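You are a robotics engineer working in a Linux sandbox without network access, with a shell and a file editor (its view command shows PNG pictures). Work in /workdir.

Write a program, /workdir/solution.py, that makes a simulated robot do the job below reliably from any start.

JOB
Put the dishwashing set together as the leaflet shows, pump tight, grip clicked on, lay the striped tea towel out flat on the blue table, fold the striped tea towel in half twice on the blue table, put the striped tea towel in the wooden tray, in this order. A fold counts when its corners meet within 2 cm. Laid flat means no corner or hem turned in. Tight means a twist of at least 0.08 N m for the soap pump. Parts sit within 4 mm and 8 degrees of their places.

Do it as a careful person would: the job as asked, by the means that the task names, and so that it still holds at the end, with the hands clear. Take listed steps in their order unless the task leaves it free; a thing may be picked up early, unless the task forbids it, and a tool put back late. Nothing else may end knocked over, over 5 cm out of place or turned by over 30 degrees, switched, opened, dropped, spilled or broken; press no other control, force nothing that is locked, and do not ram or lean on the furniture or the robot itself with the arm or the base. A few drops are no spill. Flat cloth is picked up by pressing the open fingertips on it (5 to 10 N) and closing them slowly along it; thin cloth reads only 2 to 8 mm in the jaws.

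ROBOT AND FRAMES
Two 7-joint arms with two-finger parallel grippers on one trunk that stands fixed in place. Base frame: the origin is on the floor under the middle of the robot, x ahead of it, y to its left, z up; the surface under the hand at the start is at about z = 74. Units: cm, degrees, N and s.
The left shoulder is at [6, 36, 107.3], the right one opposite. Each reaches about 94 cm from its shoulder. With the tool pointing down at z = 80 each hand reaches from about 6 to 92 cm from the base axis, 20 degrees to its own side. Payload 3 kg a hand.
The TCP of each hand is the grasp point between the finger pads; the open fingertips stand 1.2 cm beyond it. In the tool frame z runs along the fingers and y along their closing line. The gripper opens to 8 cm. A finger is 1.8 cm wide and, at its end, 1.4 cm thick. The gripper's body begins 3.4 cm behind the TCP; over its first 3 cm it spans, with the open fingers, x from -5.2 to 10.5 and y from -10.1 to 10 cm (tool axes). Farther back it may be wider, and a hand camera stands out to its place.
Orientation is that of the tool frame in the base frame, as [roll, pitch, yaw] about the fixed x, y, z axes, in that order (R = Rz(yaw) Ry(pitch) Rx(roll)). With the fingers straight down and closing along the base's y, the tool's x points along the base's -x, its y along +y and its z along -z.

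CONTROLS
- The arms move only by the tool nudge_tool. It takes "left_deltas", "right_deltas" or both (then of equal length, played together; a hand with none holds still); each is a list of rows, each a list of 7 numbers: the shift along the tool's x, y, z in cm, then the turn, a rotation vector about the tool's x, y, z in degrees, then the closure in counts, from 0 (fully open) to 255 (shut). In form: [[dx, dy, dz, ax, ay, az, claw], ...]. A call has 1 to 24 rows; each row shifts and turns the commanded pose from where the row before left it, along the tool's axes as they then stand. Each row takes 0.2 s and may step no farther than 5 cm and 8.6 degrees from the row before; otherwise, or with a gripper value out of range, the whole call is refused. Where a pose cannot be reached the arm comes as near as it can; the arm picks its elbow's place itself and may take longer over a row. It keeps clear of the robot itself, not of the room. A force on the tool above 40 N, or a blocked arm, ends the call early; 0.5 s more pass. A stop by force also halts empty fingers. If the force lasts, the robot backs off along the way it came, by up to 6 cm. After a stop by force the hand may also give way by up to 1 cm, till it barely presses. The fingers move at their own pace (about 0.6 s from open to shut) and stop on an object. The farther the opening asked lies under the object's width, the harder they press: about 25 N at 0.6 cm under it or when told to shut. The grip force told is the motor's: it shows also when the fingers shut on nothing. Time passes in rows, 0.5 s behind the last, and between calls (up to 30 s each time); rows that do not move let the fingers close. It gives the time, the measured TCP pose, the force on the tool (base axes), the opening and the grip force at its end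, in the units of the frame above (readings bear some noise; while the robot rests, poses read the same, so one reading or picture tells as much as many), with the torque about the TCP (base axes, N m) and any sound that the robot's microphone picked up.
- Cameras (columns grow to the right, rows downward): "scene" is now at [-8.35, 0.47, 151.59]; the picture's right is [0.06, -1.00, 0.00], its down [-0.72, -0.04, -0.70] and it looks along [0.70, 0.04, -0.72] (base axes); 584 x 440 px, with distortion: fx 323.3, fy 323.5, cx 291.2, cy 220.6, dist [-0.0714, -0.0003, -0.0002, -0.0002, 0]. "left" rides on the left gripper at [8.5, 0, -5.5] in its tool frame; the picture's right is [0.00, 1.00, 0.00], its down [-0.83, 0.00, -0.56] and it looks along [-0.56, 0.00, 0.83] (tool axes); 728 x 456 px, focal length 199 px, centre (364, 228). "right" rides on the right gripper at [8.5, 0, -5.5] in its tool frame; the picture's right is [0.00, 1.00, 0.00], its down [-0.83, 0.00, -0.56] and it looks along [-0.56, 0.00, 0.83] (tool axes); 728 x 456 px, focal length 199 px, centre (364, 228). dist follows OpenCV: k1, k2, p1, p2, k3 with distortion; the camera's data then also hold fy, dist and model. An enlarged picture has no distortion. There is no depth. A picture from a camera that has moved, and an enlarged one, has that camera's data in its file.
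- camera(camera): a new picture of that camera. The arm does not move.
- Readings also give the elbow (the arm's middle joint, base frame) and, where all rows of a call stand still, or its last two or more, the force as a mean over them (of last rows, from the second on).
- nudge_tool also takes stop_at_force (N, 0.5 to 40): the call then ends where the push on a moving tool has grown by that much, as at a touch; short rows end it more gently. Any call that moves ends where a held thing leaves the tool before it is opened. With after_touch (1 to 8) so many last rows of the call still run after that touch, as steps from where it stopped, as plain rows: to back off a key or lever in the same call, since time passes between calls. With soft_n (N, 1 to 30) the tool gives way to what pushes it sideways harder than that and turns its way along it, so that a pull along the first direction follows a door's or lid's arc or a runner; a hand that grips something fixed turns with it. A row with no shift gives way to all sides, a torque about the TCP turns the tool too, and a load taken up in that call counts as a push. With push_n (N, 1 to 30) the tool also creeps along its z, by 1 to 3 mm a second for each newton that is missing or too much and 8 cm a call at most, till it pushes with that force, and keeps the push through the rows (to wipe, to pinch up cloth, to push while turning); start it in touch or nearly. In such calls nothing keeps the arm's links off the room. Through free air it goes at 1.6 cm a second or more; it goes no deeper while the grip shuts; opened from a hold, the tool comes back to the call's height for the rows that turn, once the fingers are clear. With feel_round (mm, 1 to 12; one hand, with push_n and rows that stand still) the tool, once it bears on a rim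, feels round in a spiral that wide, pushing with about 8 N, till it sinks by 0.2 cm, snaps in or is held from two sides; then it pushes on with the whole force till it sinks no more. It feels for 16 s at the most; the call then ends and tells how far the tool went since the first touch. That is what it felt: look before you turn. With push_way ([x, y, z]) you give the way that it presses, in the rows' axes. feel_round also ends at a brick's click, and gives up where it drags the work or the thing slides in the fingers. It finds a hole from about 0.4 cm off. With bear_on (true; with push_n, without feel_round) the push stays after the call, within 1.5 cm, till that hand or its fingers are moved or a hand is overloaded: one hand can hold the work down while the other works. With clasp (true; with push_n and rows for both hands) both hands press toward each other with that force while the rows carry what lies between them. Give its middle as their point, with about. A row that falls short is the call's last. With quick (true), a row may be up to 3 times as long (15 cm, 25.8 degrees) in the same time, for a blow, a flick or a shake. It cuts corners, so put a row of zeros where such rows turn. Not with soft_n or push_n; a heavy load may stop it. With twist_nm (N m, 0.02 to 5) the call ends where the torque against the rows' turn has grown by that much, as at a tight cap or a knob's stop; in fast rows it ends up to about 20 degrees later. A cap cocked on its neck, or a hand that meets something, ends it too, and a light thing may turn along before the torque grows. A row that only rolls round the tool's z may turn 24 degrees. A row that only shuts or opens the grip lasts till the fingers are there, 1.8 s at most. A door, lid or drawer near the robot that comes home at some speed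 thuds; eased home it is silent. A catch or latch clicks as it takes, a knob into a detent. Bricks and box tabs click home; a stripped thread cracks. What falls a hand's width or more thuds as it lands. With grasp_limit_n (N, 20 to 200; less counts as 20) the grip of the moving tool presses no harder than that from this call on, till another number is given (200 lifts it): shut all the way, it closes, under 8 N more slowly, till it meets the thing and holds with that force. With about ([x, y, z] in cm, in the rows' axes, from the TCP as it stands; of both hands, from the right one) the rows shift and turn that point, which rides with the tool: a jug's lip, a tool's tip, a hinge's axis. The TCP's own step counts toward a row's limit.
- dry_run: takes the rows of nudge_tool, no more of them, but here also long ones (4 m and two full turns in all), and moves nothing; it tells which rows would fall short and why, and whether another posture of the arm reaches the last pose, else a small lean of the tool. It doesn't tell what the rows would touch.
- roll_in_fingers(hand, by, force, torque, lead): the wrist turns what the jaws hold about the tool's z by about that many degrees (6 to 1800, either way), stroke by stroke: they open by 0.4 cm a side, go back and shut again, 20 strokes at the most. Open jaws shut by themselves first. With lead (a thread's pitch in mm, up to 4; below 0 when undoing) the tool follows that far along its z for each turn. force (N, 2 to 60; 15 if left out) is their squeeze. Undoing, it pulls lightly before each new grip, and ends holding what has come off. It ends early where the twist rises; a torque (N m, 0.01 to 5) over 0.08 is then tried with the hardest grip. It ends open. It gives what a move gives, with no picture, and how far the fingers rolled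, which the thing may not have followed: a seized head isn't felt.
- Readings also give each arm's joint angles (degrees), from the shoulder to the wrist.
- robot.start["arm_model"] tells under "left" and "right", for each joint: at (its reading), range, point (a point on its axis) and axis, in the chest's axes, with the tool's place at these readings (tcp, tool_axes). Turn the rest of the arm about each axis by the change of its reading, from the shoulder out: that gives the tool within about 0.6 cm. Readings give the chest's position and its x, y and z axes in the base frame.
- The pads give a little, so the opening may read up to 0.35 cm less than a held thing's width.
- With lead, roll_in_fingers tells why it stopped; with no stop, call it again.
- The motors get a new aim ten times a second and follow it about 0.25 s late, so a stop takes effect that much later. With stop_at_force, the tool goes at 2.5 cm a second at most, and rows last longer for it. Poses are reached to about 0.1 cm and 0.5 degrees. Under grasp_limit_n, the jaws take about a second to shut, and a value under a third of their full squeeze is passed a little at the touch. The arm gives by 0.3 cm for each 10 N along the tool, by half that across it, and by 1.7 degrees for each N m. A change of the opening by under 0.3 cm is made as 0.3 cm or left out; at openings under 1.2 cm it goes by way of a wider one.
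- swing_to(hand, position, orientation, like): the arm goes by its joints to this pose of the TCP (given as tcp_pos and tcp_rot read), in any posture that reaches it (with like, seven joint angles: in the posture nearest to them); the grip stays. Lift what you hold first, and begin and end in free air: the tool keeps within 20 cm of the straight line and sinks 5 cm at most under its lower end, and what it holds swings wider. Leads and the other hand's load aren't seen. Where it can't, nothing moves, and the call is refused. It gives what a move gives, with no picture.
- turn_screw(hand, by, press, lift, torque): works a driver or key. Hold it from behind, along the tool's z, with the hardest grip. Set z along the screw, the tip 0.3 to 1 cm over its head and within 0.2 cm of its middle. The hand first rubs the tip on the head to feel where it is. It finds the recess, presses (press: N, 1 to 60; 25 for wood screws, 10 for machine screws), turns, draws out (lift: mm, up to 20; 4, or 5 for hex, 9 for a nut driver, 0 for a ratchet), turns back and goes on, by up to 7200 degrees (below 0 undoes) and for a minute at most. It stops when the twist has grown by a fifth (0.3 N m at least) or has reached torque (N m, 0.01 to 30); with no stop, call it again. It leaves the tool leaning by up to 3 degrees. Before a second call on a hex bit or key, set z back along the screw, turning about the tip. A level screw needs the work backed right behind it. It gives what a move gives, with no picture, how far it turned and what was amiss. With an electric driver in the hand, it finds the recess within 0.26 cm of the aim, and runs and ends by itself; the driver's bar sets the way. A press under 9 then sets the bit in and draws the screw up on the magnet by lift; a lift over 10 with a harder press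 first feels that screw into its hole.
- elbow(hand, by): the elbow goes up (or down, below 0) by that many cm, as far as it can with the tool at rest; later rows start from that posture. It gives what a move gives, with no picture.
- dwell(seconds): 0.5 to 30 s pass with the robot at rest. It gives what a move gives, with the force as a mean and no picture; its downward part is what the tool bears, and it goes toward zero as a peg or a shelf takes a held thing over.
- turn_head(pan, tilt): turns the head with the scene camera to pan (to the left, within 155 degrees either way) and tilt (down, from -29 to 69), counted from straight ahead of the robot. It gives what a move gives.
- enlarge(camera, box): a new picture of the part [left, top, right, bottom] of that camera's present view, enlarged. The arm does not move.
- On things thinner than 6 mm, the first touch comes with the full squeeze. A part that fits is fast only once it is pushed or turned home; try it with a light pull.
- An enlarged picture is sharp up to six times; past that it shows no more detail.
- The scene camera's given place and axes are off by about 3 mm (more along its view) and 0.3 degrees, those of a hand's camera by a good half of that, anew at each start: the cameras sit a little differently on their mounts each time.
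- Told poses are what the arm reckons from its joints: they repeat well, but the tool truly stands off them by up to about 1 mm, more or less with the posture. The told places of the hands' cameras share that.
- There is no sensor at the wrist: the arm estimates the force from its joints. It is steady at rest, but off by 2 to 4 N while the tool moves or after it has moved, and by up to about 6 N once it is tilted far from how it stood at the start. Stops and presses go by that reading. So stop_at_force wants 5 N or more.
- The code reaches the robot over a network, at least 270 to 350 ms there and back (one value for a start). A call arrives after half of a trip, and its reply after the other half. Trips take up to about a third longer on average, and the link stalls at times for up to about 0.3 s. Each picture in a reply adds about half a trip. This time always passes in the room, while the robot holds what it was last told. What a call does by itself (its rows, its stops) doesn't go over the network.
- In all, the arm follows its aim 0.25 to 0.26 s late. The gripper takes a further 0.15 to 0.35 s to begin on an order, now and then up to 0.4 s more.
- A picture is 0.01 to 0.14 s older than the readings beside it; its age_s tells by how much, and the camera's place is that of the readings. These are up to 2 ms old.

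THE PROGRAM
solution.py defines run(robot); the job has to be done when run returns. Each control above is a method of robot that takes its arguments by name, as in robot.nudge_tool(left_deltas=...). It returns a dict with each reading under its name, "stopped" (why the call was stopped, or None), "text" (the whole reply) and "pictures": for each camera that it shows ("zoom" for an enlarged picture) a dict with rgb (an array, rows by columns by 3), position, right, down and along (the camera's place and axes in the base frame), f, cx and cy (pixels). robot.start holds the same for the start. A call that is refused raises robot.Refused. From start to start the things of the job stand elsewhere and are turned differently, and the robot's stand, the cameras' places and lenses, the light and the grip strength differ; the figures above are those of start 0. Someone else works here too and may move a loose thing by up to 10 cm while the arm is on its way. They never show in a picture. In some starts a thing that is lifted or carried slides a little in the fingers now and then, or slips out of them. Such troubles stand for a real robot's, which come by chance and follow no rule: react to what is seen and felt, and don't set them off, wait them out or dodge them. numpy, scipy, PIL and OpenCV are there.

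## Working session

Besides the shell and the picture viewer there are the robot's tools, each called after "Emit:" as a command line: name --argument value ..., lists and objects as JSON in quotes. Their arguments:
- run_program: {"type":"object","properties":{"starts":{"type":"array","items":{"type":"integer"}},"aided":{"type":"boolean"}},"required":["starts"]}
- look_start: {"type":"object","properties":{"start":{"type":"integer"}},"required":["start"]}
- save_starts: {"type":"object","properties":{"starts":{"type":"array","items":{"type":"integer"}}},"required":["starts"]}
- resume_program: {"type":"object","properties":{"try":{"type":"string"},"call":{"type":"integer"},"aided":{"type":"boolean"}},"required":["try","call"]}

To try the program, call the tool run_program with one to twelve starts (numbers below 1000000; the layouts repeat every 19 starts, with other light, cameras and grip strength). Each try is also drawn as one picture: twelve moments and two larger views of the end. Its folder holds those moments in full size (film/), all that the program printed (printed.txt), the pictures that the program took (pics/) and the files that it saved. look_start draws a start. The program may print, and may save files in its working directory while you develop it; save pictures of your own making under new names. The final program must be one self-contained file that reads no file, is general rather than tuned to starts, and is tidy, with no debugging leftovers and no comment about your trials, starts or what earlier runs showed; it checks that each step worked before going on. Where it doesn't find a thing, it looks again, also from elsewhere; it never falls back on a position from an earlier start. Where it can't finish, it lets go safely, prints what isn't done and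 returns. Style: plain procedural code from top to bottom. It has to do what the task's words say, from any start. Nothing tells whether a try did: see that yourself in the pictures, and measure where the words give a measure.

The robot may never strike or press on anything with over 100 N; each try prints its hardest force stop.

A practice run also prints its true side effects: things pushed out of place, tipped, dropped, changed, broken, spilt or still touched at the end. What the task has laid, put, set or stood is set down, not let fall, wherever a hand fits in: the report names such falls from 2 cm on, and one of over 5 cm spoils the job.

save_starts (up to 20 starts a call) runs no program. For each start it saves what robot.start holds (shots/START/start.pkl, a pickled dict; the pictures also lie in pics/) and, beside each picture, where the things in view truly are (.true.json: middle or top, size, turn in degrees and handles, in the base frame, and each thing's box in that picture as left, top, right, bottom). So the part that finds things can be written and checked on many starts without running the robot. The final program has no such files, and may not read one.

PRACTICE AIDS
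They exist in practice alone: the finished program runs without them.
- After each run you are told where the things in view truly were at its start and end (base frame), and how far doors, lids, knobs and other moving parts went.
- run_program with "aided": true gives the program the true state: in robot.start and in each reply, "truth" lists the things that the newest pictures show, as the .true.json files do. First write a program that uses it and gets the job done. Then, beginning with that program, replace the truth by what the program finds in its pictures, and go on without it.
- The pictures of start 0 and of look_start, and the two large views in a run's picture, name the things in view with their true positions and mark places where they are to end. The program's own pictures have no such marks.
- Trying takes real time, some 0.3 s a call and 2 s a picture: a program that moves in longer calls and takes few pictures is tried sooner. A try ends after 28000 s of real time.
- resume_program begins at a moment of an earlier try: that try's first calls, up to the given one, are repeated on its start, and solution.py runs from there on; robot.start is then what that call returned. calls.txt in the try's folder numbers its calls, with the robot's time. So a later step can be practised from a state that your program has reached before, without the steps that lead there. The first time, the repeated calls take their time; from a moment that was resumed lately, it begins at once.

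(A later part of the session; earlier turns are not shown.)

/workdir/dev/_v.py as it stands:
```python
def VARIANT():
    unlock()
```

View /workdir/v.png

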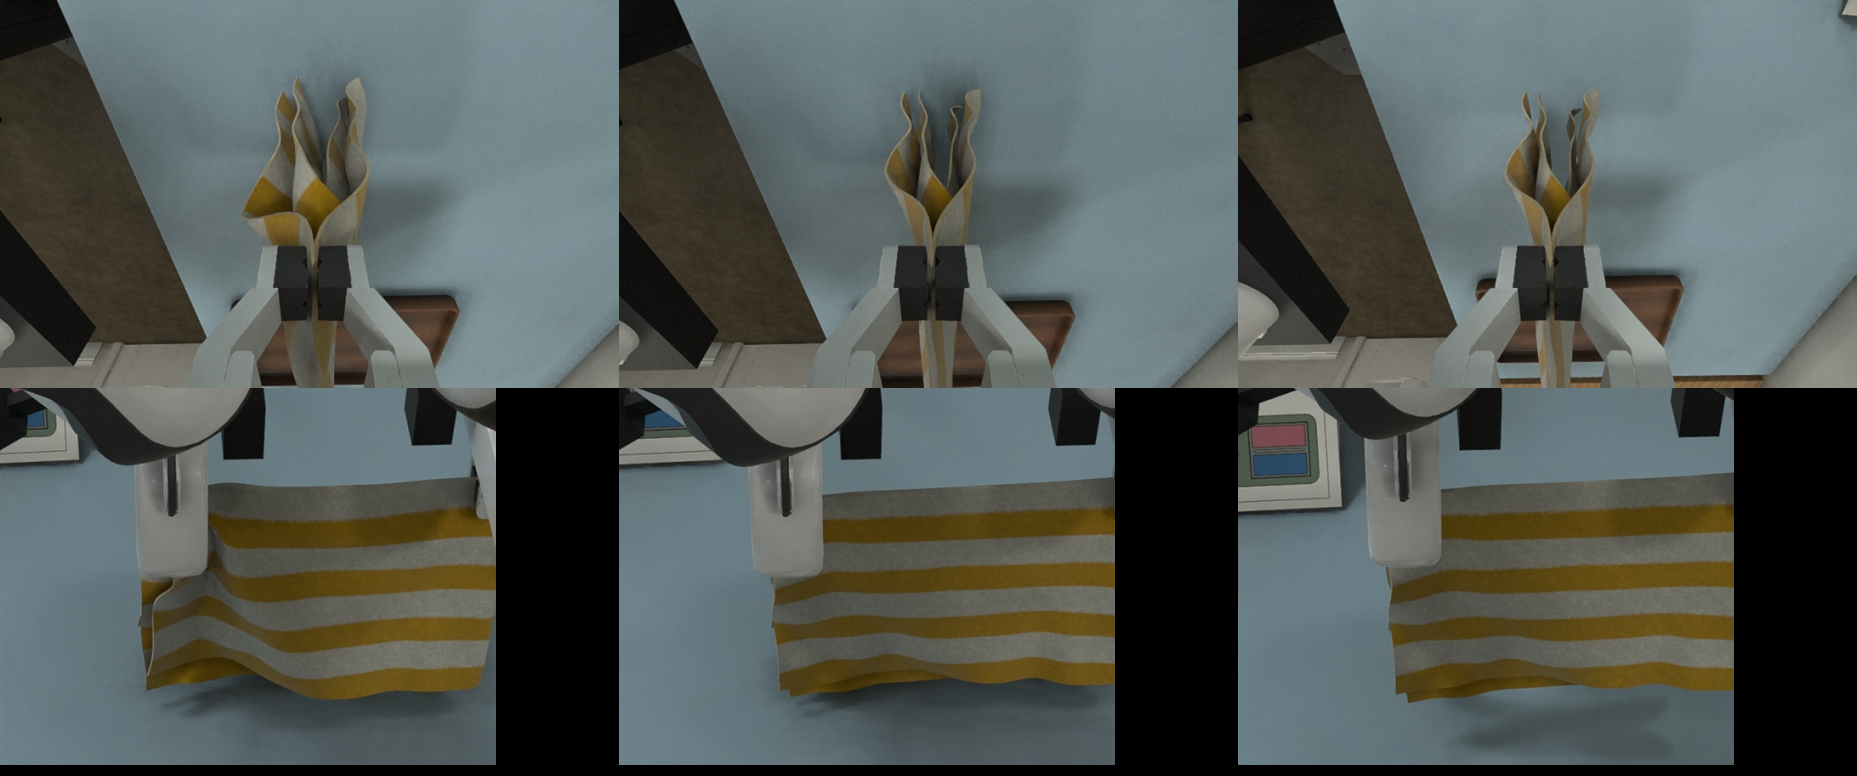

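```bash
cd /workdir && wc -l src/*.py && cat src/k_fold.py
```

```text
   130 src/a_geom.py
    74 src/b_models.py
   112 src/c_fit.py
   178 src/c_gfind.py
   111 src/d_motion.py
    78 src/e_plan.py
    10 src/f_atowel.py
   165 src/f_look.py
   251 src/g_take.py
   295 src/h_set.py
   143 src/i_cloth.py
   307 src/j_spread.py
   202 src/k_fold.py
    28 src/l_run.py
  2084 total
# ---------------------------------------------------------------- folding the towel and putting it away

ROUNDS = 24
CREASE_PINCH, RIDGE_PINCH, RIDGE_WIDTH, HOVER = 7.0, 4.4, 1.7, 0.25
FIRST_LEAD, SECOND_LEAD = 0.4, 0.5

# The way of the folded towel's closed corner into the tray: depth, width and height as for spot, and where the corner
# points. The arc swings the trailing towel round by a quarter turn, as the tray needs it.
WAY_INTO_TRAY = [(34, 12, 2.5, -55), (31, 3, 3.5, -80), (26, -13, 4, -103), (20, -17.5, 3.5, -120), (11.3, -18, 2, -143)]


def short_ends(corners):
    """The middles of the towel's two ends: the left one, then the right one."""
    return np.array(sorted([(corners[1] + corners[2]) / 2, (corners[3] + corners[0]) / 2], key=lambda end: -end[1]))


def on_middle_line(chart, place, across):
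    """The point near the place that lies on the towel's long middle line, which is the border of a yellow stripe."""
    points = cloth_points(chart)
    offsets, yellow = (points - place) @ across, read(chart, chart.yellow, points)
    near = yellow & (np.abs(offsets) < 1.5 * STRIPE_PERIOD) & (np.linalg.norm(points - place, axis=1) < 2.2 * STRIPE_PERIOD)
    stripe = np.angle(np.exp(2j * np.pi * offsets[near] / STRIPE_PERIOD).sum()) * STRIPE_PERIOD / (2 * np.pi)
    border = stripe - np.sign(offsets.mean() - offsets[yellow].mean()) * YELLOW_WIDTH / 2
    note("middle", fmt(place), "%.2f" % wrap(border, STRIPE_PERIOD))
    return place + np.clip(wrap(border, STRIPE_PERIOD), -1, 1) * across


def drape(pinches, end):
    """The hands' poses that fold the flat towel at the pinches.

    They lift it till its halves hang back to back, and lay it down by drawing it to the right, up to the end.
    It comes down at a low slope, so that its hems are swept behind it.
    """
    middle = np.mean([pinch.pose[:2, 3] for pinch in pinches.values()], axis=0)
    hanging = (LENGTH - pinches["right"].width) / 2
    turned = turn(z=wrap(90 - heading(pinches["right"].pose[:2, 1]), 180))
    stops = [(hanging + 8.5, hanging + 3), (hanging - 1.5, hanging - 2.5), (3, 2.5), (0, 1)]
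    moves = [shift(z=hanging + 3)] + [shift(*end + [0, short], height) @ turned @ shift(*-middle) for short, height in stops]
    return [{hand: leaning(hand, move @ pinch.pose) for hand, pinch in pinches.items()} for move in moves]


def fold_across(corners):
    """Lays the flat towel's ends on each other, with the crease to the right. The nearer hand may lean out of the way."""
    near, far = sorted(corners.reshape(2, 2, 2).mean(1) + [0, FIRST_LEAD], key=lambda edge: edge[0])
    line = unit(far - near)
    across = np.array([-line[1], line[0]])
    end = spot(WIDTH / 2 + 4, np.clip(-11 - world["tray rim"], 11, 22))[:2]

    def shortfall(pinches):
        stops = drape(pinches, end)
        return trial_shortfall([stops[0], {hand: pinch.pose for hand, pinch in pinches.items()}, *stops])

    for hand in OTHER:
        stand_back(hand)
    options = [{hand: plan_pinch(hand, far - 1.4 * line, across, line, 6),
                OTHER[hand]: plan_pinch(OTHER[hand], near + 1.5 * line, across, line, 6, best_tilt=tilt)}
               for tilt in (0, 12, 24, 36) for hand in sorted(OTHER, key=lambda hand: abs(SHOULDERS[hand][1] - far[1]))]
    options = [pinches for pinches in options if all(pinches.values())]
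    if not options:
        raise Setback("the hands cannot get at the towel")
    pinches = min(options, key=shortfall)
    take_hold(pinches)
    for goals in drape(pinches, end):
        carry_cloth(goals, step=2.0)
    release(*pinches, wipe=(0, -4.5))


def take_ridge(pinch):
    """Gathers a low ridge of both layers under the left fingertips, and shuts them on it just off the table.

    From farther apart, or pressing all the way, they would draw in more of the upper layer than of the lower one.
    """
    holding["left"] = pinch
    press_on({"left": pinch.pose}, pinch.width, 5)
    note("ridge", 0)
    press_along({"left": (0, 0, 0)}, np.linspace(pinch.width, RIDGE_WIDTH, 4)[1:], 5)
    move("left", raised(pinch.pose, tool("left")[2, 3] - pinch.pose[2, 3] + HOVER))
    note("ridge", 1)
    set_fingers("left", 0, grasp_limit_n=200)
    note("ridge", 2)


def lay_over_edge():
    """Lifts the towel by its ridge and lays it down doubled.

    The hems are hung past the table's front edge and drawn back over it, so that none gets tucked in.
    """
    line = tool("right")[:3, 3] - tool("left")[:3, 3]
    stops = [(depth, 26, height) for depth, height in ((-3.5, 17), (-3.5, 9), (8, 3), (21, 2.5), (24.2, 1))]
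    for depth, width, height in [(*(tool("right")[:3, 3] - spot(0, 0))[:2], 16), *stops]:
        goals = {}
        for hand, beside in (("left", np.linalg.norm(line) - 0.2), ("right", 0)):
            pose = turn(z=-90 - heading(line)) @ holding[hand].pose
            pose[:3, 3] = spot(depth, width + beside, height)
            goals[hand] = leaning(hand, pose)
        carry_cloth(goals, step=2.0)
        note("layers", depth, height, opening("left"), opening("right"))
    release("left", "right", wipe=(4.5, 0))


def fold_along(chart):
    """Lays the once folded towel's long edges on each other.

    The right hand first raises the closed end, which ridges up both layers together as far as the open end.
    """
    left, right = short_ends(oblong(chart))
    line = unit(right - left)
    across = np.array([-line[1], line[0]])
    left, right = (on_middle_line(chart, place, across) - [SECOND_LEAD, 0] for place in (left + 3.2 * line, right - 2.2 * line))
    for hand in OTHER:
        stand_back(hand)
    ridge = plan_pinch("left", left, across, -line, RIDGE_PINCH)
    if not ridge:
        raise Setback("the left hand cannot get at the towel")
    take_hold({"right": plan_pinch("right", right, across, line, CREASE_PINCH)}, lift=5)
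    take_ridge(ridge)
    lay_over_edge()


def see_tray():
    """Notes where the tray is now. The towel may hide much of it."""
    stand_back("left")
    for offset in ((0, 0), (-6, 8), (6, -8)):
        x, y = middle_of("tray")[:2] + offset
        if find([look_down("right", x, y, 34)], "tray", around((x, y), 14), least=CONFIRMED):
            world["tray rim"] = middle_of("tray")[1] + 11
            return
    raise Setback("the tray was not found")


def take_all_layers(corner, inward):
    """Squeezes the corner between fingertips that graze the table on either side of it."""
    pinch = plan_pinch("right", corner + 2.1 * inward, np.array([-inward[1], inward[0]]), -inward, 8)
    if not pinch:
        raise Setback("the right hand cannot get at the towel")
    holding["right"], state["claw"]["right"] = pinch, 0
    travel("right", raised(pinch.pose, 5))
    move("right", raised(pinch.pose, 1), step=2.0)
    move("right", raised(pinch.pose, -0.6), step=0.15, stop_at_force=6)
    move("right", raised(tool("right"), 0.02))
    stopped = close_along("right", shift(*1.4 * inward) @ tool("right"), np.linspace(8, 0, 15)[1:])
    set_fingers("right", 0, grasp_limit_n=200)
    note("pinch", "right")
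    if stopped or opening("right") < 0.15:
        raise Setback("the fingers got no good hold of the towel")


def put_in_tray(chart):
    """Takes the folded towel by its closed corner and draws it over the rim into the tray."""
    corners = oblong(chart)
    closed = np.argmax(corners[:, 0] - corners[:, 1])
    corner, opposite = corners[closed], corners[closed - 2]
    stand_back("left")
    take_all_layers(corner, unit(unit(corners[closed - 1] - corner) + unit(corners[closed - 3] - corner)))
    grasp = turn(z=-heading(corner - opposite)) @ shift(*-tool("right")[:3, 3]) @ tool("right")
    carry_cloth({"right": raised(tool("right"), 2.5)}, step=1.5)
    tray = world["things"]["tray"]
    moved = shift(*tray[:2, 3]) @ turn(z=wrap(heading(tray[:2, 0]), 180)) @ shift(*-spot(20, -11)[:2])
    for depth, width, height, pointing in WAY_INTO_TRAY:
        carry_cloth({"right": leaning("right", moved @ shift(*spot(depth, width, height)) @ turn(z=pointing) @ grasp)}, step=1.5)
    move("right", raised(tool("right"), -0.8))
    set_fingers("right", 4.5)
    release("right")


def do_towel(done):
    """Looks at the towel again and again, and each time takes the next step from how it lies. Notes the steps done."""
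    world["towel"] = np.zeros((0, 3))
    tried, unsure = 0, True
    for _ in range(ROUNDS):
        try:
            if unsure or tried >= 2:
                unsure = False
                see_tray()
            chart, tips = see_towel("right" if tried == 3 else "left", 0.2 + 0.4 * tried)
            corners = flat_corners(chart, tips)
            if tried >= 2 and lies_folded(chart, WIDTH / 2):
                done.add("fold")
                if over_tray(rim_points(chart), 1.5).all():
                    done.add("tray")
                    return
                tried = 3
                put_in_tray(chart)
            elif tried >= 1 and lies_folded(chart, WIDTH):
                tried = 2
                fold_along(chart)
            elif corners is not None:
                done.add("flat")
                tried = 1
                fold_across(corners)
            else:
                done -= {"flat", "fold"}
                tried = 0
                if not lay_by_edge(chart, tips):
                    open_out(chart, tips)
        except Setback as setback:
            note("SETBACK", setback)
            unsure = True
            if holding:
                release(*holding)
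```

```bash
cd /workdir && cat src/l_run.py && cat dev/e24.py && cat var.sh mk.sh
```

```text
# ---------------------------------------------------------------- the job

STEPS = {"set": "put the dishwashing set together", "flat": "lay the towel out flat", "fold": "fold the towel twice",
         "tray": "put the towel in the tray"}


def run(robot):
    state.update(robot=robot, reading=robot.start)
    done = set()
    try:
        survey()
        assemble()
        done.add("set")
        do_towel(done)
    except Setback as setback:
        print("Stopped:", setback)
    try:
        if holding:
            release(*holding)
        if state["hold"] and "set" not in done:
            free_hand()
        for hand in PARKED:
            stand_back(hand)
    except Setback as setback:
        print("The hands could not be parked:", setback)
    for step, words in STEPS.items():
        if step not in done:
            print("Not done:", words)
def run(robot):
    setup(robot,[0.06,-0.03,-0.42]); world['things']['leaflet']=shift(80,23,74); world['towel']=np.zeros((0,3))
    VARIANT()
def ridge(dx=0,dy=0,tray=False,**k):
    globals().update(k)
    across,line=np.array([1.,0]),np.array([0,-1.])
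    holding['right']=plan_pinch('right',np.array([56.97,-22.2]),across,line,7); state['claw']['right']=255
    take_ridge(plan_pinch('left',np.array([56.97+dx,-4.2+dy]),across,-line,RIDGE_PINCH)); lay_over_edge()
    chart=see_towel('left',1.0)[0]; say(lies_folded(chart,WIDTH/2))
    if tray and np.ptp(own(),axis=0).max()<2.5:
        put_in_tray(chart); see_tray(); chart=see_towel('right',1.4)[0]; say(lies_folded(chart,WIDTH/2),over_tray(rim_points(chart),1.5).mean(),over_tray(rim_points(chart),0).mean())
def hang(dx=0,dy=0,lift=0,**k):
    globals().update(k)
    across,line=np.array([1.,0]),np.array([0,-1.])
    holding['right']=plan_pinch('right',np.array([56.97,-22.2]),across,line,7); state['claw']['right']=255
    if lift: move('right',raised(tool('right'),lift),step=1.2)
    take_ridge(plan_pinch('left',np.array([57.35+dx,-4.2+dy]),across,-line,RIDGE_PINCH))
    span=np.linalg.norm(tool('left')[:3,3]-tool('right')[:3,3])-0.2
    move_both({'left':shift(-dx-.38,-22.2+span+4.2-dy,16)@holding['left'].pose,'right':raised(holding['right'].pose,16)},step=2.5)
    c=np.array(tr('striped tea towel')[0]['own_corners']); d=np.linalg.norm((c-tool('left')[:3,3]+[0,0,1.2])[:,::2],axis=1)
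    say('RESULT',k,dx,dy,lift,'open',opening('left'),'Bn Bf Tf Tn',fmt(d,1),'y',fmt(c[:,1],1),'spread %.1f'%np.ptp(d))
def lengths(tag):
    c=np.array(tr('striped tea towel')[0]['own_corners']); d=np.linalg.norm((c-tool('left')[:3,3]+[0,0,1.2])[:,::2],axis=1); r=state['reading']
    say('RESULT',tag,'open',opening('left'),opening('right'),'Bn Bf Tf Tn',fmt(d,1),'y',fmt(c[:,1],1),'spread %.1f'%np.ptp(d),'span %.1f'%np.linalg.norm(tool('left')[:3,3]-tool('right')[:3,3]),r['left_contact_force'],r['right_contact_force'])
def pics():
    look('left',apply(tool('left'),[1.5,0,3]),7); look('scene',tool('left')[:3,3]-[0,5,7],11)
def unlock():
    state['claw'].update(left=255,right=255); lengths('start'); pics()
    for k in range(3):
        move('left',shift(y=0.5)@tool('left'),step=0.25); lengths('pull'); 
        if abs(state['reading']['left_contact_force'][1]-state['reading']['right_contact_force'][1])>14: break
    pics()
    rows=[[0,0,z,0,0,0,255] for z in (-8,0,8,0,-8,0,8,0)]
    move_both({h:raised(tool(h),4) for h in OTHER})
    command('nudge_tool',left_deltas=rows,right_deltas=rows,quick=True); lengths('shaken'); pics()
#!/bin/bash
# var.sh EXPERIMENT 'python statement'
cd /workdir; printf 'def VARIANT():\n    %s\n' "$2" > dev/_v.py; ./mk.sh a-l dev/aid.py dev/towel.py dev/x.py dev/$1.py dev/_v.py
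#!/bin/bash
# usage: ./mk.sh abcde [extra files]
cd /workdir; p=$1; shift
cat $(ls src/[$p]_*.py) "$@" > solution.py && python -m py_compile solution.py && wc -l solution.py
```

```bash
cd /workdir && cat src/a_geom.py src/d_motion.py src/f_atowel.py
```

```text
import re
from collections import namedtuple

import cv2
import numpy as np
from scipy import ndimage
from scipy.spatial import cKDTree
from scipy.spatial.transform import Rotation

TABLE = 74.0
RANDOM = np.random.default_rng(0)


# ---------------------------------------------------------------- frames (4 x 4, cm and degrees)

def shift(x=0.0, y=0.0, z=0.0):
    frame = np.eye(4)
    frame[:3, 3] = x, y, z
    return frame


def turn(x=0.0, y=0.0, z=0.0):
    """The frame turned by a rotation vector."""
    frame = np.eye(4)
    frame[:3, :3] = Rotation.from_rotvec([x, y, z], degrees=True).as_matrix()
    return frame


def inverse(frame):
    return np.linalg.inv(frame)


def apply(frame, points):
    return np.asarray(points, float) @ frame[:3, :3].T + frame[:3, 3]


def unit(vectors):
    return vectors / (np.linalg.norm(vectors, axis=-1, keepdims=True) + 1e-9)


def wrap(angle, period=360.0):
    return (angle + period / 2) % period - period / 2


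def heading(vector):
    return np.degrees(np.arctan2(vector[1], vector[0]))


def rotation_vector(frame):
    return Rotation.from_matrix(frame[:3, :3]).as_rotvec(degrees=True)


def pointing_down(position, yaw=0.0, tilt=0.0, side=0.0):
    """A tool pose. At yaw 0 the camera is on the robot's side; a tilt above 0 raises the camera."""
    return shift(*position) @ turn(z=yaw) @ turn(y=180) @ turn(y=tilt) @ turn(x=side)


# ---------------------------------------------------------------- shapes

RING_ANGLES = np.radians(np.concatenate([90 * k + np.linspace(0, 90, 9) for k in range(4)]))
RING_CORNERS = np.repeat([[1, 1], [-1, 1], [-1, -1], [1, -1]], 9, axis=0)


def ring(z, half_x, half_y, radius):
    """The points round a level rectangle with rounded corners."""
    flat = RING_CORNERS * [half_x - radius, half_y - radius] + radius * np.c_[np.cos(RING_ANGLES), np.sin(RING_ANGLES)]
    return np.c_[flat, np.full(len(flat), z)]


def solid(sections, place=np.eye(4)):
    """A body through cross-sections of rising z, each (z, radius) or (z, half x, half y, corner radius)."""
    sections = np.array([(z, *size) if len(size) == 3 else (z, *size * 3) for z, *size in sections], float)
    capped = [(sections[0, 0], 0, 0, 0), *sections, (sections[-1, 0], 0, 0, 0)]
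    rings = np.array([ring(*section) for section in capped])
    angles = RING_ANGLES + wrap(np.roll(RING_ANGLES, -1) - RING_ANGLES, 2 * np.pi) / 2
    outward = np.c_[np.cos(angles), np.sin(angles), 0 * angles]
    middles = (rings + np.roll(rings, -1, 1)) / 2
    rise = np.diff(middles, axis=0)
    normals = unit(outward * rise[..., 2:] - [0, 0, 1] * (rise * outward).sum(-1, keepdims=True))
    return dict(sections=sections, inward=inverse(place), rings=apply(place, rings),
                normals=normals @ place[:3, :3].T, middles=apply(place, (middles[1:] + middles[:-1]) / 2))


def box(x, y, z, radius=0.02):
    half = (x[1] - x[0]) / 2, (y[1] - y[0]) / 2, radius
    return solid([(z[0], *half), (z[1], *half)], shift(np.mean(x), np.mean(y)))


def distance(solids, points):
    """About how far the points lie outside the solids (below 0: inside)."""
    nearest = np.full(points.shape[:-1], np.inf)
    for body in solids:
        x, y, z = np.moveaxis(apply(body["inward"], points), -1, 0)
        heights = body["sections"][:, 0]
        half_x, half_y, radius = (np.interp(z, heights, body["sections"][:, k]) for k in (1, 2, 3))
        dx, dy = np.abs(x) - half_x + radius, np.abs(y) - half_y + radius
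        flat = np.hypot(np.maximum(dx, 0), np.maximum(dy, 0)) + np.minimum(np.maximum(dx, dy), 0) - radius
        dz = np.maximum(heights[0] - z, z - heights[-1])
        outside = np.hypot(np.maximum(flat, 0), np.maximum(dz, 0))
        nearest = np.minimum(nearest, outside + np.minimum(np.maximum(flat, dz), 0))
    return nearest


def along_segments(starts, ends, spacing):
    """Evenly spaced points on line segments, and the segments' directions there."""
    lengths = np.linalg.norm(ends - starts, axis=1)
    total = np.cumsum(lengths)
    marks = np.arange(spacing / 2, total[-1], spacing)
    index = np.searchsorted(total, marks)
    ways = unit(ends - starts)[index]
    return ends[index] - ways * (total[index] - marks)[:, None], ways


def surface(solids, spacing):
    """Points all over the solids."""
    points = []
    for body in solids:
        for lower, upper in zip(body["rings"], body["rings"][1:]):
            for share in np.linspace(0, 1, int(np.linalg.norm(upper - lower, axis=1).max() / spacing) + 2):
                loop = lower + share * (upper - lower)
                points += [loop[::9], along_segments(loop, np.roll(loop, -1, 0), spacing)[0]]
    points = np.concatenate(points)
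    return points[np.unique(np.round(points / spacing * 1.5), axis=0, return_index=True)[1]]


def model(solids, lines=(), spacing=0.5):
    """A thing's shape, from its foot up. Lines are rims that show on its faces."""
    return dict(solids=solids, lines=list(lines), points=surface(solids, spacing))


# ---------------------------------------------------------------- moving the arms

SHOULDERS = {"left": np.array([6.0, 36.0]), "right": np.array([6.0, -36.0])}
SHOULDER_HEIGHT = 107.3
EASY_YAW = {"left": -45.0, "right": 45.0}
state = {"robot": None, "reading": None, "claw": {"left": 0, "right": 0}, "heard": "", "hold": None}


class Setback(Exception):
    """A step did not work as it should."""


def command(name, **arguments):
    try:
        reply = getattr(state["robot"], name)(**arguments)
    except state["robot"].Refused as refusal:
        raise Setback(f"a move was refused: {refusal}") from None
    if "left_tcp_pos" in reply:
        state["reading"] = reply
        state["heard"] += "".join(line for line in reply["text"].splitlines() if line.startswith("heard"))
    return reply


def tool(hand):
    frame = shift(*state["reading"][hand + "_tcp_pos"])
    frame[:3, :3] = Rotation.from_euler("xyz", state["reading"][hand + "_tcp_rot"], degrees=True).as_matrix()
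    return frame


def opening(hand):
    return state["reading"][hand + "_grip_width"]


def raised(frame, height):
    return shift(z=height) @ frame


def wrist_turn(hand, frame):
    """How far the pose's yaw lies from the middle of the wrist's range."""
    return wrap(heading(frame[:3, 1]) - 90 - heading(frame[:2, 3] - SHOULDERS[hand]) - EASY_YAW[hand])


def arm_stretch(hand, frame):
    """How far the wrist is from the shoulder at this pose. The arm manages about 21 to 71 cm."""
    x, y, z = apply(inverse(frame), [*SHOULDERS[hand], SHOULDER_HEIGHT])
    return np.hypot(np.hypot(x, y) - 8.8, z + 20.7)


def pose_numbers(hand, frame):
    """The position, yaw, tilt and side tilt of a pose, with the yaw counted within the wrist's range."""
    yaw, tilt, side = Rotation.from_matrix((frame @ turn(y=180))[:3, :3]).as_euler("ZYX", degrees=True)
    middle = heading(frame[:2, 3] - SHOULDERS[hand]) + EASY_YAW[hand]
    return np.r_[frame[:3, 3], middle + wrap(yaw - middle), tilt, -side]


def between(hand, start, goal, step=4.5, count=None):
    """Evenly spaced poses after start, up to goal."""
    first, last = pose_numbers(hand, start), pose_numbers(hand, goal)
    change = last - first
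    count = count or int(max(np.linalg.norm(change[:3]) / step, np.abs(change[3:]).sum() / 8)) + 1
    return [pointing_down(numbers[:3], *numbers[3:]) for numbers in np.linspace(first, last, count + 1)[1:]]


def through(hand, goals, step=4.5):
    """Poses from the present one through all the goals."""
    stops = [tool(hand), *goals]
    return [pose for start, goal in zip(stops, stops[1:]) for pose in between(hand, start, goal, step)]


def rows_for(hand, poses):
    steps = [inverse(start) @ goal for start, goal in zip([tool(hand), *poses], poses)]
    return [[*map(float, step[:3, 3]), *map(float, rotation_vector(step)), state["claw"][hand]] for step in steps]


def play(paths, **options):
    """Sends each hand along its poses. Gives why it stopped early, or None."""
    for first in range(0, len(next(iter(paths.values()))), 24):
        rows = {hand + "_deltas": rows_for(hand, poses[first:first + 24]) for hand, poses in paths.items()}
        for row, *_ in rows.values():
            row[:6] = (row[:6] / np.max([1, np.linalg.norm(row[:3]) / 4.9, np.linalg.norm(row[3:6]) / 8.5])).tolist()
        stopped = command("nudge_tool", **rows, **options)["stopped"]
        if stopped:
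            return stopped
    return None


def move(hand, *goals, step=4.5, **options):
    return play({hand: through(hand, goals, step)}, **options)


def claw_for(width):
    return int(round(np.clip(255 * (1 - width / 8), 0, 255)))


def set_fingers(hand, width, **options):
    state["claw"][hand] = claw_for(width)
    command("nudge_tool", **{hand + "_deltas": [[0, 0, 0, 0, 0, 0, state["claw"][hand]]]}, **options)
    return opening(hand)


def trial_shortfall(stops):
    """By how much the hands would miss their way if they went through the stops together."""
    paths = {hand: [tool(hand)] for hand in stops[0]}
    for goals in stops:
        for hand, goal in goals.items():
            paths[hand] += between(hand, paths[hand][-1], goal, count=24 // len(stops))
    reply = state["robot"].dry_run(**{hand + "_deltas": rows_for(hand, poses[1:]) for hand, poses in paths.items()})["text"]
    note("trial", reply.replace("\n", " | ")[:300])
    return sum(map(float, re.findall(r"short by ([\d.]+) cm", reply)))


def towel_heap(view):
    """Points over the crumpled towel, for the hands to keep clear of."""
    grid = floor_grid(*world["table"], 1.0)
    yellow = sample(likeness(view, "yellow"), project(view, grid + [0, 0, 2]), cv2.BORDER_CONSTANT) > 0.5
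    labels, count = ndimage.label(ndimage.binary_dilation(yellow, iterations=2))
    heap = labels == 1 + np.bincount(labels[yellow], minlength=count + 2)[1:].argmax()
    depth = ndimage.distance_transform_edt(heap)[heap]
    return np.concatenate([grid[heap] + np.outer(share * np.minimum(depth * 1.5, 7), [0, 0, 1]) for share in (0.5, 1)])
```

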